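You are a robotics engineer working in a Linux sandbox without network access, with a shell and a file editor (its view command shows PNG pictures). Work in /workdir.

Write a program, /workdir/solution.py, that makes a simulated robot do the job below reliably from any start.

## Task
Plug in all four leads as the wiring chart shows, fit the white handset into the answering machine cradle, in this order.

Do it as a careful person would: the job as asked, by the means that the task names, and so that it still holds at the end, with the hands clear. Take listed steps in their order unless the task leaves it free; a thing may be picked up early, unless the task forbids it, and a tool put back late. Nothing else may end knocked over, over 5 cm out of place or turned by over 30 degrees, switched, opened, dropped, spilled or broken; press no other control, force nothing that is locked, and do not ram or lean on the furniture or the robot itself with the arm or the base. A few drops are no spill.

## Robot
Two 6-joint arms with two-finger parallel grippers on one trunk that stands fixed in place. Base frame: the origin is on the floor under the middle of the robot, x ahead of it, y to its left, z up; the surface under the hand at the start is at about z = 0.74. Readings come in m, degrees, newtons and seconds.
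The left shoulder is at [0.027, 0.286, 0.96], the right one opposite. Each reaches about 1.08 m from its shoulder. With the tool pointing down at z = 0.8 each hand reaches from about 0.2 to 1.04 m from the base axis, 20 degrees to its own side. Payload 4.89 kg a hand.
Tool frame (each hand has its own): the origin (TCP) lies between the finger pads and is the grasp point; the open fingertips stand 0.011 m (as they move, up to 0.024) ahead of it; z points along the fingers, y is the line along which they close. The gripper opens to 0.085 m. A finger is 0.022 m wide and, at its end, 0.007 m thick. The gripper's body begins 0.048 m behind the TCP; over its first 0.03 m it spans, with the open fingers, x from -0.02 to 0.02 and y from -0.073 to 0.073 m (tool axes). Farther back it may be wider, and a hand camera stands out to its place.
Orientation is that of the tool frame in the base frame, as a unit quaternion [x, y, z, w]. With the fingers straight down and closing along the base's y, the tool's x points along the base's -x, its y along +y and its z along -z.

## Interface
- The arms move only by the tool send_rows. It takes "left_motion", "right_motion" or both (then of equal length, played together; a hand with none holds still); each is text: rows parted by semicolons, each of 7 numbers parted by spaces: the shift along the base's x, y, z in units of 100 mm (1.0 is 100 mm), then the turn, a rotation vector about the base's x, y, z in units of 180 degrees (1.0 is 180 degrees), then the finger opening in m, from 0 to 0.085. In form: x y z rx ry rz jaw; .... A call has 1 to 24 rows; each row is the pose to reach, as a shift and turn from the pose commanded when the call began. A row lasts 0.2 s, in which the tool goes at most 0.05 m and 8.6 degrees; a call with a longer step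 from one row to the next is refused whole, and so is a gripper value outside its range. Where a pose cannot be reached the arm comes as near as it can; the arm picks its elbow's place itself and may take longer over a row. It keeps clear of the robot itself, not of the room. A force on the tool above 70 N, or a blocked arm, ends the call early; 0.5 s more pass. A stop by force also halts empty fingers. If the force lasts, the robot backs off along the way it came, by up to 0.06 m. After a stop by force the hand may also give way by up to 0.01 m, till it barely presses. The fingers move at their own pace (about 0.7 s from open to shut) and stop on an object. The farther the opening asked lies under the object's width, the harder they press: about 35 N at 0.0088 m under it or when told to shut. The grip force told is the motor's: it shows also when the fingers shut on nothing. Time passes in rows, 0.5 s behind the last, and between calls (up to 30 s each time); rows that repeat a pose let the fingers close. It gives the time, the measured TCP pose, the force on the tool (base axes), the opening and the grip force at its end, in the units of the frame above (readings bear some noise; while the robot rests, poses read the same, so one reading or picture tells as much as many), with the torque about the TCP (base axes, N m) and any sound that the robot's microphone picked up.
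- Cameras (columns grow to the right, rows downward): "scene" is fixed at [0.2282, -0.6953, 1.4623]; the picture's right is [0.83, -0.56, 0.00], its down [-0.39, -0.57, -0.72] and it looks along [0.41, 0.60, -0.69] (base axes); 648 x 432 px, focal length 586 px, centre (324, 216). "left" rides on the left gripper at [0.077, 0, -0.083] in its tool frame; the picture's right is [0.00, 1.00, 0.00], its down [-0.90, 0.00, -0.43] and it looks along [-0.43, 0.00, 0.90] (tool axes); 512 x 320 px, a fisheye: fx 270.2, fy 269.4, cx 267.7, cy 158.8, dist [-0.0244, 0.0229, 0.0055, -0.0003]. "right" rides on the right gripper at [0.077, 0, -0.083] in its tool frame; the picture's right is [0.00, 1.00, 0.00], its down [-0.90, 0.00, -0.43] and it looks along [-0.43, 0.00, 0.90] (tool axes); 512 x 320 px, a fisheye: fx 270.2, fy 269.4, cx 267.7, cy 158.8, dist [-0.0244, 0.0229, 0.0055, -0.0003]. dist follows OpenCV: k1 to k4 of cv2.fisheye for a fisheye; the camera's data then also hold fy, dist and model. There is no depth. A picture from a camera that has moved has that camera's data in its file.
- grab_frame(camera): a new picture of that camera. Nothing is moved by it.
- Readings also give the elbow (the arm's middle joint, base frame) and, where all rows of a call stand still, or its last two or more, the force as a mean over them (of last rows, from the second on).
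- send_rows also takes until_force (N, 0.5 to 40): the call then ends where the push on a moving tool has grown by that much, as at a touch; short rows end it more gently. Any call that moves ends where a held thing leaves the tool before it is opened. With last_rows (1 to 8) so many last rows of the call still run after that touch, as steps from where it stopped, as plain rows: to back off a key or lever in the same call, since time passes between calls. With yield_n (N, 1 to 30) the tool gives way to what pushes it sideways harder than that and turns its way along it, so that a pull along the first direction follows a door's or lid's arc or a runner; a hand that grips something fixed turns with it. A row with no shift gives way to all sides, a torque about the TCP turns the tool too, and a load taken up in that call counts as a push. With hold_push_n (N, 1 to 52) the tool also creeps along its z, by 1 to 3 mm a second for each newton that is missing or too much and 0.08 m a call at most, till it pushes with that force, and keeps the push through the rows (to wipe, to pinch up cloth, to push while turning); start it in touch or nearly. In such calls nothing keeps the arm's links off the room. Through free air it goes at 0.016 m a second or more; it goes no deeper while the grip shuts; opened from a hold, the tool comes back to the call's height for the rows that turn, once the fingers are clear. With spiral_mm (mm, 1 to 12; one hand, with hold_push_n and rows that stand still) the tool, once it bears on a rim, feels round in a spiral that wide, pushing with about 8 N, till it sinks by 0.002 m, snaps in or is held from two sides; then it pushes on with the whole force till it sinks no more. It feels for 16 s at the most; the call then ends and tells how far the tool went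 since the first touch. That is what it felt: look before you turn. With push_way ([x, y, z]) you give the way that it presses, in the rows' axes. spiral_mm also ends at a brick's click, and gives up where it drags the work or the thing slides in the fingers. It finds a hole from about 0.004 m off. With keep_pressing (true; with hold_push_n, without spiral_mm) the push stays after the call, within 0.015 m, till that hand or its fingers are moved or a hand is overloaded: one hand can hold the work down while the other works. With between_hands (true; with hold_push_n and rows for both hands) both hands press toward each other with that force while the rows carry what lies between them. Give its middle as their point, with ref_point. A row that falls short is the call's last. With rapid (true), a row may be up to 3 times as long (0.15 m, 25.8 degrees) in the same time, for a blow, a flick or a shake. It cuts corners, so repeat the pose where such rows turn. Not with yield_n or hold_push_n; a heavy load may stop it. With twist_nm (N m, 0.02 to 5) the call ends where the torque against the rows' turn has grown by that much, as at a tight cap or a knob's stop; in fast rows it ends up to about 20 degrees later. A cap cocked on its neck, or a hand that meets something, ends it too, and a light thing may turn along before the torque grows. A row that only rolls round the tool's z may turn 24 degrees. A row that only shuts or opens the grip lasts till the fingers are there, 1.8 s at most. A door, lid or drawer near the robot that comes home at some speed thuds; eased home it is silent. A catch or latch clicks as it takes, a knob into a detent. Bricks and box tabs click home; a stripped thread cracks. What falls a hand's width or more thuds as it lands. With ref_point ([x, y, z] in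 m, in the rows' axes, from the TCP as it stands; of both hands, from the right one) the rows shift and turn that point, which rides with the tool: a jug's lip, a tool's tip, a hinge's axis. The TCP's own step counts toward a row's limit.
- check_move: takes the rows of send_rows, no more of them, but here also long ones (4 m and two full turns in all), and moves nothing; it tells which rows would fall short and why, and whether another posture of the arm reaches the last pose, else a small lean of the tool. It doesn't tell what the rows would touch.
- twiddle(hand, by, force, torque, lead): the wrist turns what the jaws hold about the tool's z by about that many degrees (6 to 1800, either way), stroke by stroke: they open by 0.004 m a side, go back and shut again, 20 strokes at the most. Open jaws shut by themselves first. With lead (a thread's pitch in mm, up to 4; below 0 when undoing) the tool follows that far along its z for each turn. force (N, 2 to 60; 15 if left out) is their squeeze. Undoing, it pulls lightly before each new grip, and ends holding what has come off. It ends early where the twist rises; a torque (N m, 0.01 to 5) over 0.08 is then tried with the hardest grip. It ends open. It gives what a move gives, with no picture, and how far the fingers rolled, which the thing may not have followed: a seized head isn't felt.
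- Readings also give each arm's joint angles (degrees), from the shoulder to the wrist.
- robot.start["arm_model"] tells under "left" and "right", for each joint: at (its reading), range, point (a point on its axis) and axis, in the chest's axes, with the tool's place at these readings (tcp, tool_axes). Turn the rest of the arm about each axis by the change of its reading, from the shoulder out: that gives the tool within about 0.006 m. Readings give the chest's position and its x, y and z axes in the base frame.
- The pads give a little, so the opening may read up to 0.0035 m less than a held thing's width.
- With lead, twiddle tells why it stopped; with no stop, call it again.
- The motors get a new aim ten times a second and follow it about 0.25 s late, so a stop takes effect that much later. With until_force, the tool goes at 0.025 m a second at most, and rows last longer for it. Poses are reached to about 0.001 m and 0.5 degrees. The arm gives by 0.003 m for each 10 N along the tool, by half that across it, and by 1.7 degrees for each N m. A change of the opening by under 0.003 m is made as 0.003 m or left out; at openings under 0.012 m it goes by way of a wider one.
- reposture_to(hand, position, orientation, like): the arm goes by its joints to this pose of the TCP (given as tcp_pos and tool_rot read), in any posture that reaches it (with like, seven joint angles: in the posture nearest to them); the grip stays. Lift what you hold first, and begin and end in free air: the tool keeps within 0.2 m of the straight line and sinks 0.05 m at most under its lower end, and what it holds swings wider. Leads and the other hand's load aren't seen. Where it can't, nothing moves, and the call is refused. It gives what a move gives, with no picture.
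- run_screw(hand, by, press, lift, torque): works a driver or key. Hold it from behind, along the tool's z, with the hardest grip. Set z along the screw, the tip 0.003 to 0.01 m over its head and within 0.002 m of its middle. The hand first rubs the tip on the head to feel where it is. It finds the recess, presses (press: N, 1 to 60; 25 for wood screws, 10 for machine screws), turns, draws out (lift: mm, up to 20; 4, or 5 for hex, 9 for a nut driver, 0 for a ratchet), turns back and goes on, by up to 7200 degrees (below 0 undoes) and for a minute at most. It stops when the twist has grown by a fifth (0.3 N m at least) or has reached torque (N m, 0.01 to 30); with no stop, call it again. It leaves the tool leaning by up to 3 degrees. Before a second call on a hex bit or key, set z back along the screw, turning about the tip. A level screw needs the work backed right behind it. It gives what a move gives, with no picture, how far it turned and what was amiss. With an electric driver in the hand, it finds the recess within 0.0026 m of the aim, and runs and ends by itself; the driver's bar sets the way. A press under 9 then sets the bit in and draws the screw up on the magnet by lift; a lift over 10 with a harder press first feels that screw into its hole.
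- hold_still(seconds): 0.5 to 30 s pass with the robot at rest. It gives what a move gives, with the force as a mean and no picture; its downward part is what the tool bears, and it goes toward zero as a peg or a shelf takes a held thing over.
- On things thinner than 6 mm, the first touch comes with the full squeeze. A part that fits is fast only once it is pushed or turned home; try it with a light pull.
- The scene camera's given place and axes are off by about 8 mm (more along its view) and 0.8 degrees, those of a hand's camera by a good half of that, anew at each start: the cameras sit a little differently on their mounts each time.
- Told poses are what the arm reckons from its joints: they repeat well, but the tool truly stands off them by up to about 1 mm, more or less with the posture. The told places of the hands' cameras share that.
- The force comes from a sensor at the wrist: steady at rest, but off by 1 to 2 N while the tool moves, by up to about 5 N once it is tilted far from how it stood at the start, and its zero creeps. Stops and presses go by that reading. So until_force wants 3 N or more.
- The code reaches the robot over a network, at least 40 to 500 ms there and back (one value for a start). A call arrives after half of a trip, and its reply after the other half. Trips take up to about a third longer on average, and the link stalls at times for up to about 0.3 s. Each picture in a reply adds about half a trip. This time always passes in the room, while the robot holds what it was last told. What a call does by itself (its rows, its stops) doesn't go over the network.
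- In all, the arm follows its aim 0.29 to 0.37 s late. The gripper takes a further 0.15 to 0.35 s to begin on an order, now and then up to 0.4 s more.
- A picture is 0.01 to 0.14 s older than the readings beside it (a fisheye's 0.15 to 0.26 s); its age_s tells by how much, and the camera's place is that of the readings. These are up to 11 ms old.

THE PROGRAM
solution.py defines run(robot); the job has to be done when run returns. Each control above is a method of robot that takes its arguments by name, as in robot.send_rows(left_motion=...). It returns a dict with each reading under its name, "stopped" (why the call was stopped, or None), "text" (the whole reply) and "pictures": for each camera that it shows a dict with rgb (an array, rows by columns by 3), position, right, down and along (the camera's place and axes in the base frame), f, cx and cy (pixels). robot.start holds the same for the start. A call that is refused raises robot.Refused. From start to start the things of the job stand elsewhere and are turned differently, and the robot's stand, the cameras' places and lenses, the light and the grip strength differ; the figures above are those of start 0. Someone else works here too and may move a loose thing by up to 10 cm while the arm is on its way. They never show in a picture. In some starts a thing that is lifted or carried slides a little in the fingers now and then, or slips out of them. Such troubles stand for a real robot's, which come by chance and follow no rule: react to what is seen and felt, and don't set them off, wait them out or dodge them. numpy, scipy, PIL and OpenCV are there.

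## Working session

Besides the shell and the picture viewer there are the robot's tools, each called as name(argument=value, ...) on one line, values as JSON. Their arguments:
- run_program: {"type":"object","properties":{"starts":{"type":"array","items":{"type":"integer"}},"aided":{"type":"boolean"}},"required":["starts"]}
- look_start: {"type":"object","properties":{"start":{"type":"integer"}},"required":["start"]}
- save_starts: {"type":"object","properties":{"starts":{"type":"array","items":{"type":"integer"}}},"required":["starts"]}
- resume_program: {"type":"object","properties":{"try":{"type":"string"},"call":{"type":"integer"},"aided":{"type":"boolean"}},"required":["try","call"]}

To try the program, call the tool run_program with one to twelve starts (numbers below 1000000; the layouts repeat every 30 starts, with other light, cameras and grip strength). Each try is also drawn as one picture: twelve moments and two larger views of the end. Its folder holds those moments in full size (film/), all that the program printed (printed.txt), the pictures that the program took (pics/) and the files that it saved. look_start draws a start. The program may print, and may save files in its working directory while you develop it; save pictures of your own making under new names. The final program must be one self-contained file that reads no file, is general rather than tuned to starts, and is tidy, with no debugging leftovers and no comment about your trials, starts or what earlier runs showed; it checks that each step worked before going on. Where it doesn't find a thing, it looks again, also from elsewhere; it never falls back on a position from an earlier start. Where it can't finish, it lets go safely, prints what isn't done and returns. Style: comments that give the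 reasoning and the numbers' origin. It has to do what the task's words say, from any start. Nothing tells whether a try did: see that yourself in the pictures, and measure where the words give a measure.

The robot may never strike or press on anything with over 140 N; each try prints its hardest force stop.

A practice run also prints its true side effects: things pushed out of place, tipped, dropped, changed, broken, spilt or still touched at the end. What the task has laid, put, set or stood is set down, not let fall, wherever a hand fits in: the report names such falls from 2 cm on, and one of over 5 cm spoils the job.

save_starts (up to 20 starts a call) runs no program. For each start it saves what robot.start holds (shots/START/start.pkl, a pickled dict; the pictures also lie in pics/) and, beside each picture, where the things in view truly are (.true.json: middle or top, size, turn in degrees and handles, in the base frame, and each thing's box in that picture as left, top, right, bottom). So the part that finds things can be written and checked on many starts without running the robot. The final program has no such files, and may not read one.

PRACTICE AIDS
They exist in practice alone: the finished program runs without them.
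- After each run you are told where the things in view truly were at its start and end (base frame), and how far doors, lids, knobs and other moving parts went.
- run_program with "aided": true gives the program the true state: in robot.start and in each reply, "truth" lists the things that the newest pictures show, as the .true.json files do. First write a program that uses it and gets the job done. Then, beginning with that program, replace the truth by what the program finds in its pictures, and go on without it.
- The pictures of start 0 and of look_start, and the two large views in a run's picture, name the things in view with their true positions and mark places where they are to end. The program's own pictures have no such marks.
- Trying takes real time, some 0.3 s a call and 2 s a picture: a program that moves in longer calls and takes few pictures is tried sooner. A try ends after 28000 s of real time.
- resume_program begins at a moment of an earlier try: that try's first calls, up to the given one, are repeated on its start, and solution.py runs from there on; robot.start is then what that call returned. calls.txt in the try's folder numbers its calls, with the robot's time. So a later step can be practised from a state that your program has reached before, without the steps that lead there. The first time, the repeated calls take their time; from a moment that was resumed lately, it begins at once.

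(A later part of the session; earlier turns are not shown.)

```bash
cd /workdir; sed -n 1,420p dev/p1.py
```

```text
"""Plug in the four leads as the wiring chart shows, then fit the handset into its cradle.

The devices sit on one fixed board that stands square to the robot. Its eight sockets serve as a
calibration target: a few pictures give both the board's place and each hand camera's true mount.
Plugs and handset are then found by fitting their outlines to the pictures.

Lengths are in m and angles in degrees, unless a comment says otherwise. Places "from the board"
start on the table, in the plane of the devices' front faces, level with the cradle's middle.
Sizes of things and colour limits are measured from the robot's own pictures and finger readings.
"""
from collections import namedtuple
from functools import cached_property, lru_cache
from itertools import cycle, product

import cv2
import numpy as np
from scipy.optimize import least_squares
from scipy.spatial import ConvexHull
from scipy.spatial.transform import Rotation


# ------------------------------------------------------------------------------------ geometry

def wrap(angle):
    return (angle + 180) % 360 - 180


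def turn(yaw, pitch=0.0, roll=0.0):
    """Axes of a thing whose x heads toward yaw, with its nose pitched up."""
    return Rotation.from_euler("ZYX", [yaw, -pitch, roll], degrees=True).as_matrix()


def heading(yaw):
    return turn(yaw)[:, 0]


def box(x, y, z):
    """Every combination of these coordinates, given in mm, as points in m."""
    return np.array(list(product(x, y, z)), float) / 1000


def rod(*rings):
    """Hull points of a round part along x, from its (x, diameter) rings in mm, in m."""
    around = np.linspace(0, 2 * np.pi, 12, endpoint=False)
    return np.array([(x, d / 2 * np.cos(a), d / 2 * np.sin(a))
                     for x, d in rings for a in around]) / 1000


def ramp(values, low, high):
    return np.clip((values - low) / (high - low), 0, 1)


# ---------------------------------------------------------------------- the things of the job

TABLE = 0.74
UP = np.array([0.0, 0.0, 1.0])

# From the board: the table top's corners, and what covers it (the devices, the chart's stand).
TABLE_TOP = np.array([[-0.298, -0.567], [0.40, 0.72]])
BOARD = [box((-2, 135), (-282, 442), (0, 112)), box((130, 420), (-140, 310), (0, 130))]
ROUTER_MIDDLE = np.array([0.058, 0.193, 0.051])
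CRADLE_FLOOR = np.array([0.040, 0.0, 0.084])
CRADLE_DEPTH = 0.026

# Each socket's y from the board and its form; all lie at one height.
SOCKETS = {"LINE": (0.390, "square"), "DSL": (0.265, "square"),
           "PHONE": (0.195, "square"), "router 12 V": (0.125, "round"),
           "TEL": (0.012, "square"), "machine 6 V": (-0.052, "round"),
           "battery 12 V": (-0.165, "round"), "battery 6 V": (-0.235, "round")}
SOCKET_HEIGHT = 0.048

# The wiring chart: each lead's colour, its sockets from left to right, and the y from the board
# at which to begin looking for it. Of the black leads the left, longer one carries the 12 V.
Lead = namedtuple("Lead", "colour sockets home")
GREY = Lead("grey", ("LINE", "DSL"), 0.36)
GREEN = Lead("green", ("PHONE", "TEL"), 0.04)
SIX_VOLT = Lead("black", ("machine 6 V", "battery 6 V"), -0.14)
TWELVE_VOLT = Lead("black", ("router 12 V", "battery 12 V"), 0.18)

# A shape has convex parts round its middle, which lies at a height over the table. A coarse
# search tries it on a grid (step) with weighted probe points, and keeps finds some way apart.
Shape = namedtuple("Shape", "colour parts height probes weights step apart")
Thing = namedtuple("Thing", "shape centre yaw score")


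def plug_shape(colour, parts, height):
    """A plug pointing along x: its colour on body and cord, but not beside or ahead of them."""
    groups = [(box((-9, 0, 9), (-4, 0, 4), [0]), 0.7), (box((-18, -23, -30), [0], [0]), 0.3),
              (box((-8, 0, 8), (-14, 14), [0]), -0.5), (box([-23], (-9, 9), [0]), -0.3),
              (box([34], [0], [0]), -0.15)]
    weights = np.concatenate([np.full(len(points), sum_ / len(points)) for points, sum_ in groups])
    probes = np.vstack([points for points, _ in groups])
    return Shape(colour, parts, height, probes, weights, 0.002, 0.018)


def block_shape(colour, size, height, step=0.005, apart=0.03):
    """A block of this size in mm, probed about every 35 mm just inside its faces."""
    probes = box(*[np.linspace(-0.42 * s, 0.42 * s, 2 + round(s / 35)) for s in size])
    return Shape(colour, [box(*[(-s / 2, s / 2) for s in size])], height,
                 probes, np.full(len(probes), 1 / len(probes)), step, apart)


RELIEF, BODY = rod((-25, 6), (-13, 8)), box((-13, 13), (-7.5, 7.5), (-6, 6))
PLUGS = {"grey": plug_shape("grey", [BODY, RELIEF, box((13, 19), (-5.8, 5.8), (-4, 4))], 0.006),
         "green": plug_shape("green", [BODY, RELIEF], 0.006),
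         "black": plug_shape("black", [rod((-13, 13), (13, 13)), RELIEF], 0.0065)}
ROUTER = block_shape("blue", (110, 210, 78), ROUTER_MIDDLE[2], step=0.01, apart=0.08)

# The handset standing (its keypad faces -x, its display is near the top) or lying along x.
STANDING = block_shape("white", (28, 48, 148), 0.074)
FLAT = block_shape("white", (148, 48, 28), 0.014)
ON_EDGE = block_shape("white", (148, 28, 48), 0.024)
FRONT = box([-14], range(-20, 21), range(-52, 66)).reshape(41, -1, 3)
DISPLAY = box([-14], range(-10, 11, 2), range(38, 54, 2)).reshape(11, -1, 3)


def socket_place(board, name):
    return board + [0, SOCKETS[name][0], SOCKET_HEIGHT]


def width(shape):
    """What the fingers span when they take a thing from its sides."""
    return np.ptp(shape.parts[0][:, 1])


# -------------------------------------------------------------------------------------- seeing

def bend(angle, dist):
    """OpenCV's fisheye law: the radius, in focal lengths, of a ray at this angle (radians)."""
    return angle * np.polyval([*dist[::-1], 1], angle ** 2)


@lru_cache
def lens_rays(shape, fx, fy, cx, cy, dist):
    """The direction of every pixel in the camera's axes."""
    rows, columns = np.indices(shape)
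    x, y = (columns - cx) / fx, (rows - cy) / fy
    radius = np.maximum(np.hypot(x, y), 1e-9)
    angles = np.linspace(0, 1.5, 600)
    angle = np.interp(radius, bend(angles, dist), angles)
    return np.dstack([x / radius * np.sin(angle), y / radius * np.sin(angle), np.cos(angle)])


class View:
    """A hand camera's picture, with the geometry and the colour measures that go with it."""

    def __init__(self, picture, mount, fingers, board):
        self.rgb = np.asarray(picture["rgb"])
        self.lens = (picture["f"], picture["fy"], picture["cx"], picture["cy"],
                     tuple(picture["dist"]))
        told = np.array([picture["right"], picture["down"], picture["along"]]).T
        self.told = np.array(picture["position"]), Rotation.from_matrix(told).as_matrix()
        self.fingers, self.board = fingers, board
        self.remount(mount)

    def remount(self, mount):
        """Correct the told camera by a shift and a rotation vector in its own axes."""
        place, axes = self.told
        self.place = place + axes @ mount[:3]
        self.axes = axes @ Rotation.from_rotvec(mount[3:]).as_matrix()
        return self

    def pixel(self, points):
        fx, fy, cx, cy, dist = self.lens
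        q = (points - self.place) @ self.axes
        off = np.maximum(np.hypot(q[..., 0], q[..., 1]), 1e-9)
        scale = bend(np.arctan2(off, q[..., 2]), dist) / off
        return np.stack([fx * q[..., 0] * scale + cx, fy * q[..., 1] * scale + cy], -1)

    def sample(self, image, points, smooth=cv2.INTER_LINEAR):
        """The image's values at a 2-D array of points; NaN outside the picture."""
        uv = self.pixel(points).astype(np.float32)
        batches = np.array_split(uv, len(uv) // 30000 + 1)  # remap takes 32766 rows at most
        return np.concatenate([cv2.remap(image, batch, None, smooth, borderValue=np.nan)
                               for batch in batches])

    def outline(self, parts, rays):
        """Each ray's distance in pixels from the outline of convex parts, below 0 inside."""
        distances = []
        for points in parts:
            faces = ConvexHull(np.vstack([points - self.place, np.zeros(3)])).equations
            sides = faces[np.abs(faces[:, 3]) < 1e-9, :3]  # the faces through the camera
            distances.append((rays @ sides.T).max(-1) if len(sides) else np.ones(rays.shape[:-1]))
        return np.min(distances, 0) * self.lens[0]

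    @cached_property
    def rays(self):
        return lens_rays(self.rgb.shape[:2], *self.lens) @ self.axes.T

    @cached_property
    def unhidden(self):
        """The pixels that the hand's own fingers leave free."""
        return self.outline(self.fingers, self.rays) > 0

    @cached_property
    def bare(self):
        """The pixels whose background is the bare table."""
        steps = (TABLE - self.place[2]) / np.minimum(self.rays[..., 2:], -1e-6)
        hits = (self.place + self.rays * steps - self.board)[..., :2]
        on_table = np.all((hits > TABLE_TOP[0]) & (hits < TABLE_TOP[1]), -1)
        beside_board = self.outline([part + self.board for part in BOARD], self.rays) > 0
        return on_table & beside_board & self.unhidden

    @cached_property
    def logs(self):
        """Log colours: their differences hold under any brightness. The 8 tames dark grain."""
        return np.log(cv2.GaussianBlur(self.rgb.astype(np.float32), (0, 0), 0.7) + 8)

    @cached_property
    def brightness(self):
        return self.logs.mean(-1)

    def tone(self, colour):
        """How much each pixel looks like this colour, 0 to 1; NaN where that can't be told.

        Colours count from the beige table's own, which takes out the cast of light and camera.
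        """
        red, green, blue = np.moveaxis(self.logs, -1, 0)
        valid = self.unhidden if colour == "blue" else self.bare
        burnt = self.rgb >= 250
        table = valid & ~burnt.any(-1)
        if table.sum() < 500:
            return np.full(red.shape, np.nan, np.float32)
        over_red = blue - red - np.median((blue - red)[table])
        over_green = blue - green - np.median((blue - green)[table])
        greenness = ramp(over_red / 2 - over_green, 0.15, 0.45)
        # A closing wider than a plug gives the brightness of the table round it, shadows and all.
        darkness = cv2.morphologyEx(cv2.blur(self.brightness, (9, 9)), cv2.MORPH_CLOSE,
                                    np.ones((45, 45))) - self.brightness
        if colour == "blue":
            tone = ramp(over_red, 0.35, 0.6)
        elif colour == "green":
            tone = greenness
        elif colour == "black":  # a shadow is dark too, but keeps the table's colour
            tone = (ramp(darkness + 2 * np.minimum(over_red, 0.1), 0.35, 0.85)
                    * ramp(darkness, 0.3, 0.5) * (1 - greenness))
        elif colour == "grey":  # bluer than the table, and not as dark as black
            tone = (ramp(np.minimum(over_red, 1.2 * over_green), 0.04, 0.14)
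                    * ramp(darkness, 0.75, 0.5) * ~burnt[..., 1])
        else:  # white is barely bluer than the table; the ramp lets the greenish display in
            paleness = np.minimum(over_red, 1.2 * over_green + ramp(over_red, 0.12, 0.2))
            tone = ramp(cv2.GaussianBlur(paleness, (0, 0), 1), 0.015, 0.07)
            # Where green is burnt out the table looks bluer than it is, so it takes more.
            surely = (over_green > 0.085) | (self.rgb[..., 2] > 245)
            tone = np.where(burnt[..., 1], np.where(surely, 1, 0.3), tone)
        return np.where(valid, tone, np.nan).astype(np.float32)

    def fit(self, tone, thing):
        """Slide and turn a thing on the table till its outline follows the tone.

        Its score is the tone inside the outline less the tone just outside, NaN if it is hidden.
        """
        def moved(x):  # x: shifts in mm, a turn, and the pixels by which blur swells the outline
            return thing._replace(centre=thing.centre + np.r_[x[:2] / 1000, 0],
                                  yaw=wrap(thing.yaw + x[2]))

        def parts(x):
            shape, centre, yaw, _ = moved(x)
            return [centre + part @ turn(yaw).T for part in shape.parts]

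        def surroundings(x):
            uv = self.pixel(np.vstack(parts(x)))
            left, top = np.maximum(uv.min(0) - 25, 0).astype(int)
            right, bottom = np.maximum(uv.max(0) + 26, 0).astype(int)
            rays = self.rays[top:bottom, left:right].reshape(-1, 3)
            return rays, tone[top:bottom, left:right].ravel(), self.outline(parts(x), rays)

        def misfit(x, rays, seen, reach):
            drawn = 0.5 - 0.5 * np.tanh((self.outline(parts(x), rays) - x[3]) * 4 / reach)
            return np.r_[drawn - seen, 0.01 * x, 0.3 * x[3]]

        x = np.zeros(4)
        # First a wide, soft edge that pulls from afar, then a sharp one (reaches in pixels).
        for reach in (8, 4) if thing.shape.colour in PLUGS else (14, 8, 4):
            rays, seen, distance = surroundings(x)
            near = (np.abs(distance) < reach) & ~np.isnan(seen)
            if near.sum() < 60:
                return thing._replace(score=np.nan)
            x = least_squares(misfit, x, args=(rays[near], seen[near], reach), loss="soft_l1",
                              f_scale=0.3, x_scale=3, ftol=1e-3, max_nfev=15).x
        _, seen, distance = surroundings(x)
        inside, outside = seen[distance < -1], seen[(distance > 2) & (distance < 6)]
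        if np.isfinite(inside).sum() <= inside.size / 2 or np.isnan(outside).all():
            return thing._replace(score=np.nan)
        return moved(x)._replace(score=np.nanmean(inside) - np.nanmean(outside))

    def trail(self, tone, spot, yaw):
        """How surely a cord runs off behind a plug that heads toward yaw."""
        fan = box(range(-50, -19, 3), range(-12, 13), [0]).reshape(11, -1, 3)
        return np.nan_to_num(self.sample(tone, spot + fan @ turn(yaw).T), nan=0.2).max(1).mean()

    def find(self, shape, low, high, most):
        """Up to most things of a shape with their middle between two corners, the best first."""
        tone = self.tone(shape.colour)
        xs, ys = [np.arange(low[k], high[k], shape.step) for k in (0, 1)]
        spots = np.stack(np.meshgrid(xs, ys, TABLE + shape.height), -1).reshape(-1, 1, 3)
        spots = spots[self.sample(cv2.dilate(np.nan_to_num(tone), None), spots)[:, 0] > 0.5]
        if not len(spots):
            return []
        plug = shape.colour in PLUGS
        yaws = np.arange(-180, 180, 15) if plug else np.arange(-90, 90, 10)
        votes = np.array([
            np.nan_to_num(self.sample(tone, spots + shape.probes @ turn(yaw).T), nan=0.3)
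            @ shape.weights for yaw in yaws])
        fitted = []
        while len(fitted) < most and votes.max() > 0.4:
            k, i = np.unravel_index(votes.argmax(), votes.shape)
            spot, yaw = spots[i, 0], yaws[k]
            votes[:, np.linalg.norm(spots[:, 0] - spot, axis=1) < shape.apart] = 0
            if plug and self.trail(tone, spot, yaw + 180) > self.trail(tone, spot, yaw):
                yaw += 180
            fitted.append(self.fit(tone, Thing(shape, spot, yaw, 0)))
        return distinct([thing for thing in fitted if thing.score > 0])

    def socket(self, board, name, reach, rim=0.004):
        """Where an empty socket shows in the plane of the faces, within reach of its place."""
        step = 0.00025
        centre, square = socket_place(board, name), SOCKETS[name][1] == "square"
        half = np.array([0.0065, 0.0046] if square else [0.0033, 0.0033])  # of the dark opening

        def patch(margin):
            ny, nz = np.round((half + margin) / step)
            return step * np.stack(np.meshgrid(0, np.arange(-ny, ny + 1), np.arange(-nz, nz + 1),
                                               indexing="ij"), -1)[0]

        offsets = np.abs(patch(rim)[..., 1:])
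        edge = (offsets - half).max(-1) if square else np.linalg.norm(offsets, axis=-1) - half[0]
        face = self.sample(self.rgb.max(2).astype(np.float32), centre + patch(rim + reach),
                           cv2.INTER_CUBIC)
        if np.isnan(face).any():
            return None
        match = cv2.matchTemplate(face, np.tanh(edge / 0.0007).astype(np.float32),
                                  cv2.TM_CCOEFF_NORMED)
        best = np.array(np.unravel_index(match.argmax(), match.shape))
        if match.max() < 0.85 or not np.all((best > 0) & (best < len(match) - 1)):
            return None
        return centre + np.r_[0, (best - len(match) // 2) * step]

    def seam(self, point):
        """The column, near this point's, about which the shut fingers are most symmetric."""
        u, v = self.pixel(point)

        def lopsidedness(column):
            strip = cv2.getRectSubPix(self.brightness, (37, 17), (column, v))
            return np.abs(strip - strip[:, ::-1]).mean()

        return min(u + np.arange(-12, 12, 0.1), key=lopsidedness)

    def shows_display(self, centre, axes):
        """Whether a handset in this pose has its dark display where it should be."""
        display, front = [self.sample(self.brightness, centre + points @ axes.T)
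                          for points in (DISPLAY, FRONT)]
        return np.percentile(front[np.isfinite(front)], 70) - np.median(display) > 0.4

    def front_pattern(self, centre, axes, blur):
        """Keys and display of a handset in this pose, freed of shading, as a unit vector."""
        front = self.sample(self.brightness, centre + FRONT @ axes.T)
        front = np.nan_to_num(front, nan=np.median(self.brightness))
        pattern = cv2.GaussianBlur(front, (0, 0), blur) - cv2.GaussianBlur(front, (0, 0), 10)
        return pattern.ravel() / (np.linalg.norm(pattern) + 1e-9)

    def follow_front(self, reference, centre, axes):
        """The handset's true pose near this one, and how well its front then matches (1 at best).

        reference is an earlier view with the handset's pose in it.
        """
        pivot = np.array([0, 0, 0.046])  # about where the finger pads hold it

        def pose(x):  # x: shifts in mm, then yaw, pitch and roll
            turned = axes @ turn(*x[3:])
            return centre + axes @ (pivot + x[:3] / 1000) - turned @ pivot, turned

        def misfit(x, blur):
            return self.front_pattern(*pose(x), blur) - wanted[blur]

        def slopes(x, blur):
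            return np.array([misfit(x + step, blur) - misfit(x - step, blur)
                             for step in np.eye(6) / 4]).T * 2

        wanted = {blur: reference[0].front_pattern(*reference[1:], blur) for blur in (3, 1)}
        # Between flat pads a thing can only slide along them and pitch.
        slides = [np.array([dx, 0, dz, 0, pitch, 0], float) for dx, dz, pitch
                  in product(range(-12, 13, 4), range(-32, 5, 4), range(-16, 17, 4))]
        x = min(slides, key=lambda x: np.linalg.norm(misfit(x, 3)))
        for blur in wanted:
            x = least_squares(misfit, x, slopes, args=(blur,), max_nfev=20).x
        return *pose(x), self.front_pattern(*pose(x), 1) @ wanted[1]


def distinct(things):
    """The things, best first, without second finds of the same one."""
    kept = []
    for thing in sorted(things, key=lambda thing: -thing.score):
        if all(np.linalg.norm(thing.centre - other.centre) > 0.012 for other in kept):
            kept.append(thing)
    return kept


def adjust(views, seam_point, board):
    """The camera's mount and the board's place that best explain the sockets in these views.

    The last view shows the shut fingers: once the sockets have told where to look for their
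    seam, it ties the camera sideways to the tool. Returns None where the sights don't agree.
    """
    def errors(x, sights, seam):  # each over its spread: pixels, mount tolerances, table height
        return np.concatenate(
            [(view.remount(x[:6]).pixel(socket_place(x[6:], name)) - pixel) / 0.3
             for view, name, pixel in sights]
            + [(views[-1].remount(x[:6]).pixel(seam_point)[0] - seam) / 0.1,
               x[:6] / [0.004, 0.004, 0.008, 0.008, 0.008, 0.008], [(x[8] - TABLE) / 0.001]])

    x = np.r_[np.zeros(6), board]
    for reach in 0.03, 0.008, 0.003:
        sights = [(view, name, view.pixel(seen)) for view in views for name in SOCKETS
                  if (seen := view.remount(x[:6]).socket(x[6:], name, reach)) is not None]
        seam = [views[-1].seam(seam_point)] if reach == 0.003 else []
        fit = least_squares(errors, x, args=(sights, seam), loss="soft_l1", x_scale=0.001)
        x = fit.x
    if len(sights) < 12 or np.median(np.abs(fit.fun)) > 1:
        return None
```

```bash
cd /workdir; sed -n 420,421p dev/p1.py; sed -n 1,340p dev/p2.py
```

```text
        return None
    return x[:6], x[6:]

# -------------------------------------------------------------------------------------- moving

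DOWN = np.diag([-1.0, 1.0, -1.0])
OPEN = 0.085
TRAVEL = 0.93  # TCP height at which the fingertips clear the standing handset (0.888) by 2 cm


def tool_axes(yaw, lean, roll):
    """At no angles the fingers point down, the camera behind them; lean tips them forward."""
    return Rotation.from_euler("ZXY", [yaw, roll, -lean], degrees=True).as_matrix() @ DOWN


class Unfinished(Exception):
    """The job can't go on."""


class Hand:
    """One arm with its gripper and camera. A pose is x, y, z, yaw, lean, roll of the TCP."""

    def __init__(self, robot, side):
        self.robot, self.side, self.reply = robot, side, robot.start
        self.leftward = 1 if side == "left" else -1
        self.aim, self.jaw = self.pose, OPEN  # what was last commanded
        # Each hand keeps its own place of the board, which takes up that arm's own error.
        self.mount, self.board = np.zeros(6), None

    def reading(self, name):
        return np.array(self.reply[f"{self.side}_{name}"])

    @property
    def place(self):
        return self.reading("tcp_pos")

    @property
    def axes(self):
        return Rotation.from_quat(self.reading("tool_rot")).as_matrix()

    @property
    def pose(self):
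        yaw, roll, pitch = Rotation.from_matrix(self.axes @ DOWN).as_euler("ZXY", degrees=True)
        return np.r_[self.place, yaw, -pitch, roll]

    @property
    def holding(self):
        """Shut, and on something thicker than a cord (4 mm)."""
        return self.jaw == 0 and self.reading("finger_gap") > 0.008

    def stretch(self, pose):
        """From the shoulder to the wrist, which lies 0.24 m behind the TCP."""
        wrist = np.array(pose[:3]) - 0.24 * tool_axes(*pose[3:])[:, 2]
        return np.linalg.norm(wrist - [0.027, 0.286 * self.leftward, 0.96])

    def go(self, *way, jaw=None, step=0.045, rest=0, **limits):
        """Run through poses, or places, and rest for some rows. False if that was cut short."""
        self.jaw = self.jaw if jaw is None else jaw
        rows, last = [], self.aim
        for point in way:
            goal = np.r_[point, last[len(point):]]
            # Rows stay a tenth under their limits of 0.05 m and 8.6 degrees.
            count = max(np.linalg.norm(goal[:3] - last[:3]) / step,
                        np.linalg.norm(goal[3:] - last[3:]) / 7.5)
            rows += list(np.linspace(last, goal, int(count) + 2)[1:])
            last = goal
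        rows += [last] * rest
        return all(self.send(rows[k:k + 24], limits) for k in range(0, len(rows), 24))

    def send(self, rows, limits):
        back = tool_axes(*self.aim[3:]).T
        numbers = [np.r_[(row[:3] - self.aim[:3]) * 10,
                         Rotation.from_matrix(tool_axes(*row[3:]) @ back).as_rotvec() / np.pi,
                         self.jaw] for row in rows]
        motion = "; ".join(" ".join(f"{value:.5f}" for value in row) for row in numbers)
        self.reply = self.robot.send_rows(**{f"{self.side}_motion": motion}, **limits)
        cut_short = bool(self.reply["stopped"]) or "out of reach" in self.reply["text"]
        # Rows count from the commanded pose, which isn't told. A stop leaves it where the tool
        # got to along the way; else readings scatter round it by 0.5 mm and are only averaged in.
        error = self.pose - rows[-1]
        if cut_short:
            trust = np.ptp([self.aim, *rows], axis=0) > 1e-6
        else:
            trust = 0.25 * (np.linalg.norm(self.reading("ft_force")) < 3)
        astray = np.abs(error) > [0.002, 0.002, 0.002, 1.5, 1.5, 1.5]
        self.aim = rows[-1] + error * np.where(astray, 1, trust)
        return not cut_short

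    def shift(self, offset, **options):
        return self.go(self.aim[:3] + offset, **options)

    def travel(self, pose, jaw=OPEN):
        """Take the empty hand to a pose, over the top of everything, and let it settle."""
        x, y, z = self.aim[:3]
        over = [*pose[:2], max(pose[2], TRAVEL), *pose[3:]]
        self.go([x, y, max(z, TRAVEL)], over, pose, jaw=jaw, rest=1)

    def sink(self, height):
        """Feel down to a height; 4 N lies just over the sensor's error. True at a touch."""
        return not self.go([*self.aim[:2], height], step=0.004, until_force=4)

    def rise(self):
        """Feel the way up from among the cords. False where one has caught on a finger."""
        return self.go([*self.aim[:2], TRAVEL], step=0.02, until_force=10)

    def withdraw(self, jaw):
        """Let go and rise; to shed a cord that catches, go back down and step aside."""
        self.go(jaw=jaw, rest=2)
        low = self.aim[:3]
        for dx, dy in (-0.04, 0), (0, 0.04), (0, -0.04), (0, 0):
            if self.rise():
                return
            self.go(low, low + [dx, dy, 0.003], jaw=jaw + 0.02, step=0.01, until_force=8)
        raise Unfinished("a cord is caught on the fingers")

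    def squeeze(self):
        self.go(jaw=0, rest=2)
        return self.holding

    def look(self):
        # Boxes in mm round each finger and the linkage; the tips advance as they shut.
        gap = self.reading("finger_gap")
        inner, tip = gap * 500 - 2, 27 - 13 * (gap / OPEN) ** 2
        parts = [box((-13, 13), (side * inner, side * (inner + 19)), (-30, tip))
                 for side in (1, -1)] + [box((-24, 24), (-85, 85), (-80, -24))]
        picture = self.robot.grab_frame(camera=self.side)["pictures"][self.side]
        return View(picture, self.mount, [self.place + part @ self.axes.T for part in parts],
                    self.board)


# ------------------------------------------------------------------------------------- the job

# Plugs are held with the hand leaning, so that its body stays clear of the devices, and 7 mm
# behind their middle, so that the fingers stop short of the face when the plug is home.
LEAN = 15
BEHIND = 0.007
PLUG_JAW = 0.024  # 4.5 mm to spare on each side, yet narrow enough to miss a cord alongside
TIP_HEIGHT = 0.026  # of the TCP over the table when fingers so set touch it
MOST_YAW = 120  # the last joint ends at 175 degrees and the arm's own bearing takes up to 50

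# Where the handset waits, from the board: beyond the reach of the cords and the hand at work.
PARKING = np.array([-0.12, -0.46, 0.0])
CLEARING = np.array([-0.20, -0.42, 0.0])  # where there is room for it to lie along y

# twist: the hand's yaw less the plug's; height: the TCP's over the plug's middle;
# true: whether the plug sits well enough in the fingers to hit a socket.
Grip = namedtuple("Grip", "twist height true")


class Job:
    def __init__(self, robot):
        self.left, self.right = Hand(robot, "left"), Hand(robot, "right")
        self.hand = None  # the one at work; the other waits beside the table
        self.board = None
        self.overview = None  # the last look over the leads
        self.mistaken = []  # places where a close look showed no plug after all
        self.plugged = set()
        self.handset_place = None
        self.cradled = False

    def work(self):
        self.find_board()
        self.calibrate(self.right, -0.10)
        self.handset_place = self.board + [-0.22, -0.33, 0]
        self.ready_handset(clear_of=-0.43)
        for _ in range(4):
            self.wire_up()  # a handset that got away may have struck a plug, so check each time
            handset = self.ready_handset(clear_of=-0.33)
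            self.cradled = handset is not None and self.cradle(handset)
            if self.cradled:
                return

    def left_undone(self):
        return ([f"no plug is home in {name}" for name in SOCKETS if name not in self.plugged]
                + ["the handset is not in its cradle"] * (not self.cradled))

    def use(self, hand):
        if hand is not self.hand:
            self.retire(self.right if hand is self.left else self.left)
            self.hand = hand
        return hand

    def retire(self, hand):
        """Out of the other arm's way; a hand that still holds something first sets it down."""
        if hand.holding:
            hand.sink(TABLE)
            hand.go(jaw=min(hand.reading("finger_gap") + 0.015, OPEN), rest=2)
        if hand.aim[2] > 0.85 or hand.rise():
            hand.go([*hand.aim[:2], max(hand.aim[2], 1.0)],
                    [0.33, 0.48 * hand.leftward, 1.1, 0, 0, 0])

    def nearest_hand(self, *poses):
        """Use the arm that has to stretch less; it takes 5 cm to be worth a change of arms."""
        return self.use(min(self.left, self.right, key=lambda hand: (
            max(hand.stretch(pose) for pose in poses) - 0.05 * (hand is self.hand))))

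    # The board

    def find_board(self):
        """Find the blue router from high up, then the sockets from near by."""
        hand = self.use(self.left)
        for x, y in (0.62, 0.2), (0.52, 0.1), (0.72, 0.3), (0.65, -0.05), (0.55, 0.4):
            hand.travel([x, y, 1.08, 0, 30, 0])
            for router in hand.look().find(ROUTER, (0.45, -0.4), (1.15, 0.7), 1):
                if router.score > 0.5:
                    self.board = router.centre - ROUTER_MIDDLE
                    self.calibrate(hand, 0.24)
                    return
        raise Unfinished("the router is nowhere to be seen")

    def calibrate(self, hand, y):
        """See the sockets round y from poses that differ in distance and in all three angles."""
        self.use(hand)
        views = []
        for back in 0, 0.03, -0.03:
            for dx, dy, z, *angles in ((-0.20, 0.03, 0.95, 0, 35, 15),
                                       (-0.10, 0.10, TRAVEL, -35, 20, 0),
                                       (-0.13, 0, TRAVEL, 0, 20, 0),
                                       (-0.10, -0.10, TRAVEL, 35, 20, 0),
                                       (-0.04, 0, TRAVEL, 0, 8, 0),
                                       (-0.08, -0.03, 1.0, 0, 10, -15)):
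                hand.travel([*(self.board[:2] + [dx - back, y + dy]), z, *angles])
                views.append(hand.look())
            hand.squeeze()
            views.append(hand.look())
            # The seam is taken on the fingers' near side, 11 mm from the TCP.
            found = adjust(views, hand.place + hand.axes @ [0.011, 0, 0], self.board)
            if found is not None:
                hand.mount, hand.board = found
                self.board = hand.board
                return
        raise Unfinished("the sockets can't be made out")

    def empty_sockets(self, names):
        """Those of the named sockets that show their opening; one look covers half the board."""
        empty = set()
        for y in 0.26, -0.11:
            half = [name for name in names if abs(SOCKETS[name][0] - y) < 0.15]
            if half:
                pose = [*(self.board[:2] + [-0.12, y]), 0.95, 0, 15, 0]
                hand = self.nearest_hand(pose)
                hand.travel(pose)
                view = hand.look()
                empty |= {name for name in half if view.socket(hand.board, name, 0.003) is not None}
        return empty

    # The leads

    def wire_up(self):
        """The 12 V lead only just spans its sockets, across two other cords, so it goes last."""
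        for _ in range(3):
            self.connect(GREY)
            if not self.plugged & {*GREEN.sockets, *TWELVE_VOLT.sockets}:
                self.make_room_for_green()
            self.connect(GREEN)
            if self.connect(SIX_VOLT):  # else its loose plug could pass for one of the 12 V lead
                self.connect(TWELVE_VOLT)
            self.plugged -= self.empty_sockets(self.plugged)
            if len(self.plugged) == len(SOCKETS):
                return

    def make_room_for_green(self):
        """The 12 V lead lies before PHONE: draw its right plug back, lest green pins it down."""
        for _ in range(3):
            plugs = self.loose_plugs(TWELVE_VOLT, 2)
            if not plugs or plugs[-1].centre[0] < self.board[0] - 0.2:
                return
            spot = [-0.225, max(0.19, plugs[-1].centre[1] - self.board[1]), -20]
            grip = self.grasp_plug(plugs[-1], self.board + [*spot[:2], 0])
            if grip and self.lay_plug(grip, spot):
                return

    def connect(self, lead):
        """Plug in whichever ends of a lead are out, each try from a fresh look. True if done."""
        nudges = {name: cycle([0, 0, 0.0015, -0.0015]) for name in lead.sockets}
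        for attempt in range(9):
            sockets = [name for name in lead.sockets if name not in self.plugged]
            if not sockets:
                break
            plugs = self.loose_plugs(lead, len(sockets))
            if len(plugs) < len(sockets):
                # A plug that isn't on the table may hang half way in its socket.
                empty = self.empty_sockets(sockets)
                if hanging := [name for name in sockets if name not in empty]:
                    self.press_home(lead, hanging[0])
                    continue
            if not plugs:
                break
            plug, socket, via = self.next_end(lead, plugs, sockets)
            grip = self.grasp_plug(plug, socket_place(self.board, socket))
            if grip is None:
                continue
            # A detour that keeps snagging is cut short. At a height of 0.83 the plug passes 1 cm
            # over the cords that are plugged in.
            if not (grip.true and (self.carry_plug(grip, via, 0.80) or attempt > 1)
                    and self.carry_plug(grip, [(-0.058, SOCKETS[socket][0], 0)], 0.83)
                    and self.insert(grip, socket, next(nudges[socket]))):
                self.lay_plug(grip, self.free_spot(lead, grip))
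        return self.plugged >= set(lead.sockets)

    def next_end(self, lead, plugs, sockets):
        """Which plug goes to which socket next, and by way of which (x, y, yaw) from the board."""
        if lead is TWELVE_VOLT and lead.sockets[1] in sockets:
            # Drawn along the table's near edge, the cord trails clear of the other cords and
            # leaves its second plug in the open.
            plug = min(plugs, key=lambda plug: plug.centre[:2].sum())
            return plug, lead.sockets[1], [(-0.24, y, -45) for y in (0.1, -0.22)
                                           if y + 0.12 < plug.centre[1] - self.board[1]]
        if len(sockets) == 1:
            return plugs[0], sockets[0], []
        if lead is SIX_VOLT and (len(plugs) < 2 or plugs[0].centre[1] > self.board[1] - 0.035):
            # Its left end may be threaded through the green loop. Drawing the other end a whole
            # lead's length (0.37) away from there pulls it out.
            return plugs[-1], sockets[1], [(-0.26, -0.33, -70)]
        # First the end that moves away from the other, so that its cord doesn't bury that one.
        left, right = [socket_place(self.board, name)[1] for name in sockets]
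        first = 0 if left - plugs[-1].centre[1] > plugs[0].centre[1] - right else -1
        return plugs[first], sockets[first], []

    def loose_plugs(self, lead, count):
        """Up to count plugs of a lead that lie on the table, from left to right."""
        # The black leads differ only in length: while both are loose, their places tell them
        # apart. Right of y = -0.42 there is nothing but the handset.
        rightmost, leftmost = -0.42, 0.72
        if lead is SIX_VOLT:
            leftmost = 0.12
        elif lead is TWELVE_VOLT and not self.plugged >= set(SIX_VOLT.sockets):
            rightmost = 0.03

        def own(least):
            plugs = [plug for plug in seen if plug.score > least + 0.25 * any(
                np.linalg.norm(plug.centre - place) < 0.012 for place in self.mistaken)]
            plugs.sort(key=lambda plug: -plug.centre[1])
            return plugs[-count:] if lead is SIX_VOLT else plugs[:count]

        seen = []
        # From 0.15 m before the board the camera sees the strip in front of it clear of the
        # fingers, and well enough to 0.25 m on each side. From nearer it sees behind cords.
        for x, dy in ((-0.15, 0), (-0.15, -0.2), (-0.22, 0), (-0.15, 0.2), (-0.06, 0.08),
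                      (-0.06, -0.08)):
            y = lead.home + dy
            pose = [*(self.board[:2] + [x, y]), 1.0, 0, 0, 0]
```

```bash
cd /workdir; sed -n 340,672p dev/p2.py
```

```text
            pose = [*(self.board[:2] + [x, y]), 1.0, 0, 0, 0]
            hand = self.nearest_hand(pose)
            hand.travel(pose)
            view = hand.look()
            if (x, dy) == (-0.15, 0):
                self.overview = view
            seen = distinct(seen + view.find(
                PLUGS[lead.colour], self.board + [-0.30, max(y - 0.25, rightmost), 0],
                self.board + [-0.022, min(y + 0.25, leftmost), 0], 6))
            # A plug in the open scores over 0.75; bends and crossings of cords stay under 0.7.
            if len(own(0.72)) == count:
                break
        # One with a cord across it scores less; the close look before the grasp will tell.
        return max((own(least) for least in np.arange(0.72, 0.5, -0.02)), key=len)

    def grasp_yaw(self, plug):
        """The hand's yaw for a plug, and the half turn, if any, by which it takes it backward."""
        # Below the devices' tops the hand reaches 58 mm sideways and its camera 120 mm back.
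        yaws = np.radians(np.arange(MOST_YAW + 1))
        ahead = np.maximum(0.058 * np.sin(yaws) + 0.008, 0.03 * np.sin(yaws) - 0.12 * np.cos(yaws))
        most = max(np.sum(ahead < self.board[0] - plug.centre[0]) - 1, 0)
        twist = min(0, -180, 180, key=lambda twist: max(abs(plug.yaw + twist) - most, 0))
        return np.clip(plug.yaw + twist, -most, most), twist

    def look_again(self, plug):
        """The plug as the hand sees it now, or None if it isn't there."""
        plugs = self.hand.look().find(plug.shape, plug.centre - 0.03, plug.centre + 0.03, 2)
        return plugs[0] if plugs and plugs[0].score > 0.6 else None

    def grasp_plug(self, plug, goal):
        """Take a plug off the table with the arm that suits it and its goal. None if missed."""
        yaw, _ = self.grasp_yaw(plug)
        above = [*(plug.centre + 0.03 * heading(yaw))[:2], TRAVEL, yaw, 10, 0]
        hand = self.nearest_hand(above, [*goal[:2], 0.85, 0, LEAN, 0])
        hand.travel(above, PLUG_JAW)
        expected, plug = plug.centre, self.look_again(plug)  # from above: right along its axis
        if plug is None:
            self.mistaken.append(expected)
            return None
        yaw, twist = self.grasp_yaw(plug)
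        skew = abs(plug.yaw + twist - yaw)  # a plug taken askew turns into line as the jaws shut
        jaw = PLUG_JAW + 0.03 * np.sin(np.radians(skew))
        tcp = np.r_[(plug.centre - BEHIND * heading(yaw) * (twist == 0))[:2], TABLE + TIP_HEIGHT]
        way_in = tool_axes(yaw, LEAN, 0)[:, 2]
        hand.go([*(tcp - 0.065 * way_in), yaw, LEAN, 0], jaw=jaw, rest=1)
        # From in line with the fingers: right sideways. The two looks differ along the plug if
        # it rides on a cord, by 0.6 of its rise, and by far more if it has been moved.
        near = self.look_again(plug)
        along, aside, _ = (near.centre - plug.centre) @ turn(yaw) if near else (0.005, 0, 0)
        if np.hypot(along, aside) > 0.015:
            return None
        tcp += aside * heading(yaw + 90)
        hand.go(tcp - 0.065 * way_in)
        if hand.go(tcp - 0.003 * way_in, step=0.005, until_force=4):
            hand.sink(tcp[2] - 0.004)
        rise = hand.place[2] - tcp[2]
        hand.shift(0.0015 * UP)  # lest the fingers, which advance as they shut, rub on the table
        if not hand.squeeze():
            hand.withdraw(PLUG_JAW)
            return None
        true = (twist == 0 and skew < 10 and abs(along) < 0.0045 and rise < 0.0025
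                and abs(hand.reading("finger_gap") - width(plug.shape)) < 0.0018)
        return Grip(twist, hand.place[2] - plug.centre[2], true)

    def carry_plug(self, grip, spots, height):
        """Carry the plug over (x, y, yaw) from the board. False if it snagged or got away."""
        hand = self.hand
        way = [[*(hand.board[:2] + [x, y]), height, np.clip(yaw + grip.twist, -110, 110), LEAN, 0]
               for x, y, yaw in spots]
        # A dragged cord pulls with a few newtons; more means it is caught or at its end.
        return hand.go([*hand.aim[:2], height], *way, step=0.02, until_force=12) and hand.holding

    def free_spot(self, lead, grip):
        """An (x, y, yaw) from the board for the held plug: near by, but off every cord."""
        nearest = -100 if grip.twist else -60  # mm; a hand turned round needs room for its camera
        grid = box(range(-280, -20, 2), range(-400, 560, 2), [2]).reshape(130, -1, 3)
        cords = np.max([self.overview.sample(self.overview.tone(colour), self.board + grid)
                        for colour in PLUGS], 0)
        room = 0.002 * cv2.distanceTransform((cords < 0.3).astype(np.uint8), cv2.DIST_L2, 3)
        room = cv2.erode(room, np.ones((17, 1)))  # all along the plug
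        # The cord is sure to reach any place toward the middle between its sockets.
        middle = [-0.08, np.mean([SOCKETS[name][0] for name in lead.sockets]), 0]
        cost = (np.linalg.norm(self.board + grid - [*self.hand.place[:2], TABLE], axis=-1)
                + 0.7 * np.linalg.norm(grid - middle, axis=-1)
                + 10 * np.maximum(0.028 - room, 0) + (grid[..., 0] > nearest / 1000))
        return *grid.reshape(-1, 3)[cost.argmin(), :2], 0

    def lay_plug(self, grip, spot):
        """Lay the plug at an (x, y, yaw) from the board, or where it snags. False if it is lost."""
        hand = self.hand
        if hand.holding:
            self.carry_plug(grip, [spot], max(hand.aim[2], 0.795))
        held = hand.holding
        if held:
            hand.sink(TABLE + TIP_HEIGHT - 0.004)
            hand.shift(0.001 * UP)
        hand.withdraw(PLUG_JAW + 0.004)
        return held

    def insert(self, grip, socket, nudge):
        """Bring the held plug before its socket, sight that between the fingers, and push."""
        hand = self.hand
        home = socket_place(hand.board, socket) + [-0.013 - BEHIND, 0, grip.height + nudge]
        hand.go(home - [0.032, 0, 0], step=0.02, rest=1)  # the tip is 12 mm long at most
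        seen = hand.look().socket(hand.board, socket, 0.003, rim=0.001)
        if seen is not None:
            home[1] = seen[1]
        hand.go(home - [0.018, 0, 0])
        return hand.holding and self.push(socket, home)

    def push(self, socket, home):
        """Push till the plug snaps in and let go, or back it out again."""
        hand = self.hand

        def press(force):  # aiming past home by what the arm and the pads give under that force
            hand.go(home + [0.008 + 0.0005 * force, 0, 0], step=0.004, until_force=force)

        for force in 8, 30, 40:
            press(force)
            if "snap" in hand.reply["text"]:
                press(15)  # a light latch takes up to 2 mm before the plug is fully in
                self.plugged.add(socket)
                hand.go(jaw=PLUG_JAW + 0.004, rest=2)
                hand.shift([-0.012, 0, 0.05], step=0.01, until_force=8)
                return True
            if not hand.holding:
                break
        hand.go(home - [0.035, 0, 0], step=0.01)
        return False

    def press_home(self, lead, socket):
        """Take hold of a plug that hangs in its socket and push it on, or else lay it down."""
        home = socket_place(self.board, socket) + [-0.013 - BEHIND, 0, 0.019]
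        above = [*(home + [-0.022, 0, 0.06]), 0, LEAN, 0]
        hand = self.nearest_hand(above)
        hand.travel(above, PLUG_JAW)
        hand.go(home - [0.006, 0, 0], step=0.005, until_force=4)
        if not (hand.squeeze() and self.push(socket, home - [0.003, 0, 0])):
            grip = Grip(0, 0.019, False)
            self.lay_plug(grip, self.free_spot(lead, grip))

    # The handset

    def spot_handset(self, place):
        """The likeliest handset in a look from above a place, or None."""
        hand = self.use(self.right)
        hand.travel([place[0] + 0.055, place[1], 1.0, 0, 0, 0])  # the camera rides 77 mm behind
        view = hand.look()
        finds = [thing for shape in (STANDING, FLAT, ON_EDGE)
                 for thing in view.find(shape, place - 0.22, place + 0.22, 2)]
        return max((thing for thing in finds if thing.score > 0.5),
                   key=lambda thing: thing.score, default=None)

    def find_handset(self):
        """Seen from aside a standing handset can pass for a lying one: two looks have to agree."""
        # The camera sees from 3 cm behind such a place to some 20 cm ahead and aside.
        lookouts = [(-0.25, -0.42), (-0.08, -0.38), (-0.12, -0.15), (-0.25, -0.15), (0.05, -0.42),
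                    (-0.22, 0.1), (-0.22, 0.3)]
        for place in [self.handset_place] + [self.board + [x, y, 0] for x, y in lookouts]:
            last = self.spot_handset(place)
            for _ in range(3):
                handset = last and self.spot_handset(last.centre)
                if (handset and handset.shape is last.shape
                        and np.linalg.norm(handset.centre - last.centre) < 0.006):
                    return handset
                last = handset
        return None

    def ready_handset(self, clear_of):
        """Have the handset stand right of y = clear_of, keypad to the robot, and return it."""
        hand = self.right
        for _ in range(8):
            handset = self.find_handset()
            if handset is None:
                return None
            if handset.shape is not STANDING:
                self.stand_up(handset)
                continue
            self.handset_place = handset.centre
            # Face its nearer broad side: if that shows no display, the other one has it.
            yaw = (handset.yaw + 90) % 180 - 90
            hand.travel([*(handset.centre - 0.025 * heading(yaw))[:2], TRAVEL, yaw, 25, 0])
            view = hand.look()
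            if view.shows_display(handset.centre, turn(yaw, roll=180)):
                self.lay_over(handset._replace(yaw=yaw))
            elif not view.shows_display(handset.centre, turn(yaw)):
                self.park(handset._replace(yaw=wrap(yaw + 180)))
            elif abs(yaw) > 50 or handset.centre[1] - self.board[1] > clear_of:
                self.park(handset._replace(yaw=yaw))
            else:
                return handset._replace(yaw=yaw)
        return None

    def grasp_handset(self, handset, pose, span):
        """Come down on the handset to a pose and shut on a span of it. False if that fails."""
        hand = self.right
        # First see that it is still there: from straight above, where its lit top stands out.
        hand.travel([*(handset.centre + 0.055 * heading(pose[3]))[:2], 0.94, pose[3], 0, 0])
        view = hand.look()
        now = view.fit(view.tone("white"), handset)
        if now.score < 0.4 or np.linalg.norm(now.centre - handset.centre) > 0.008:
            return False
        jaw = min(span + 0.026, OPEN)
        hand.go([*pose[:2], TRAVEL, *pose[3:]], jaw=jaw)
        if (hand.go(pose, step=0.01, until_force=4) and hand.squeeze()
                and abs(hand.reading("finger_gap") - span) < 0.004):
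            return True
        hand.go(jaw=jaw, rest=2)
        return False

    def move_handset(self, handset, pose, span, *way):
        """Grasp the handset, carry it along a way, and lower it till the table bears it."""
        if self.grasp_handset(handset, pose, span):
            self.right.go(*way, step=0.03)
            self.set_down()

    def set_down(self):
        hand = self.right
        if hand.holding:
            hand.sink(TABLE + 0.01)
            self.handset_place = hand.place
        hand.go(jaw=OPEN, rest=2)

    def park(self, handset):
        """Stand the handset at its parking place with the keypad to the robot."""
        # Grip the pair of sides that keeps the wrist within a quarter turn before and after.
        quarters = min(range(-2, 3), key=lambda k: max(abs(handset.yaw - 90 * k), abs(90 * k)))
        x, y, _ = handset.centre
        pose = [x, y, 0.870, handset.yaw - 90 * quarters, 0, 0]  # the pads just below its top
        # Lifted by 2 cm it passes over plugs, but has to go round the board.
        clear = min(x, self.board[0] - 0.07) if y - self.board[1] > -0.35 else x
        self.move_handset(handset, pose, 0.028 if quarters % 2 else 0.048, [x, y, 0.89],
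                          [clear, y, 0.89], [*(self.board + PARKING)[:2], 0.89, -90 * quarters])

    def stand_up(self, handset):
        """Lay a fallen handset along y in the open, then raise it by its top end."""
        hand, span = self.right, width(handset.shape)
        x, y, z = handset.centre
        yaw = (handset.yaw + 90) % 180 - 90
        hand.travel([x, y, TRAVEL, yaw, 0, 0])
        view = hand.look()
        # Its top is the end with the display or, if that is hidden, the end that fell outward.
        top = max(yaw, yaw + 180, key=lambda top: (
            view.shows_display(handset.centre, turn(top, -90)),
            heading(top) @ (handset.centre - self.handset_place)))
        low = max(z, TABLE + 0.023)  # the fingertips stay off the table
        side, clearing = np.copysign(90, yaw), self.board + CLEARING
        self.move_handset(handset, [x, y, low, yaw, 0, 0], span, [x, y, 0.83],
                          [clearing[0], y, 0.83], [*clearing[:2], 0.83, side],
                          [*clearing[:2], low + 0.02])
        top = wrap(top + side - yaw)
        laid = handset._replace(centre=np.r_[clearing[:2], z], yaw=top)
        # A quarter turn of the hand, from leaning back to leaning forward, brings it upright.
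        x, y, _ = clearing + 0.055 * heading(top)
        self.move_handset(laid, [x, y, low, top, -50, 0], span, [x, y, 0.915],
                          [*(self.board + PARKING)[:2], 0.915, 0, 40])

    def lay_over(self, handset):
        """Lay a handset that stands on its head on its back, where its display tells its ends."""
        x, y, _ = handset.centre - 0.009 * heading(handset.yaw)
        over = self.board + CLEARING + 0.055 * heading(90)
        self.move_handset(handset, [x, y, 0.870, handset.yaw, 40, 0], 0.048, [x, y, 0.915],
                          [*over[:2], 0.915, 90, -50], [*over[:2], 0.79])

    def cradle(self, handset):
        """Carry the standing handset to the cradle and seat it. True if it stays there."""
        hand = self.right
        # With the hand leaning by 25 degrees its camera sees the whole keypad.
        pose = [*(handset.centre - 0.005 * heading(handset.yaw))[:2], 0.872, handset.yaw, 25, 0]
        if not self.grasp_handset(handset, pose, 0.048):
            return False
        # The fingers have centred it. From here on its keys tell how it slides between them.
        aside = heading(hand.pose[3] + 90)
        centre = handset.centre + aside * ((hand.place - handset.centre) @ aside)
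        reference = hand.look(), centre, turn(hand.pose[3])
        held = (centre - hand.place) @ hand.axes, hand.axes.T @ reference[2]
        floor = hand.board + CRADLE_FLOOR

        def locate():
            """The middle of the handset's foot and its pitch, or None if it isn't recognised."""
            centre, axes, match = hand.look().follow_front(
                reference, hand.place + hand.axes @ held[0], hand.axes @ held[1])
            foot = centre - STANDING.height * axes[:, 2]
            return (foot, np.degrees(np.arcsin(axes[2, 0]))) if match > 0.75 else None

        def steer(goal):
            """Bring the foot to a goal with the handset upright. False if that can't be seen."""
            for _ in range(4):
                if not (seen := hand.holding and locate()):
                    return False
                foot, pitch = seen
                if np.abs(foot - goal)[[0, 2]].max() < 0.0012 and abs(pitch) < 1.5:
                    break
                x, _, z = goal + turn(0, -pitch) @ (hand.place - foot)
                hand.go([x, goal[1], z, 0, hand.pose[4] - pitch, 0], step=0.02, rest=1)
            return True

        def seated():
            seen = locate()
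            return bool(seen) and np.abs(seen[0] - floor).max() < 0.005 and abs(seen[1]) < 6

        hover = floor + (CRADLE_DEPTH + 0.018) * UP
        height = pose[2] - TABLE + hover[2]
        hand.go([*pose[:2], height], [self.board[0] - 0.06, floor[1], height, 0, 25, 0],
                step=0.03, rest=1)
        for nudge in 0, 0.002, -0.002:
            if not steer(hover + [nudge, 0, 0]):
                break
            hand.sink(hand.aim[2] - 0.055)
            hand.shift(-0.02 * UP, step=0.004, until_force=15)  # home against the contacts
            if seated():
                hand.go(jaw=OPEN, rest=2)
                stays = seated()
                hand.shift([-0.04, 0, 0.07])
                return stays
            hand.shift(0.03 * UP, step=0.01, rest=1)
        if hand.holding:  # back to the table, for a fresh grip
            goal = self.board + PARKING
            hand.go([*hand.aim[:2], height + 0.02], [*goal[:2], height + 0.02], [*goal[:2], 0.92])
        self.set_down()
        return False


def run(robot):
    job = Job(robot)
    try:
        job.work()
    except (Unfinished, robot.Refused) as reason:
        print(f"Stopped: {reason}")
    for hand in job.left, job.right:
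        job.retire(hand)
    undone = job.left_undone()
    print("Not done: " + "; ".join(undone) if undone else "All leads and the handset are in.")
```

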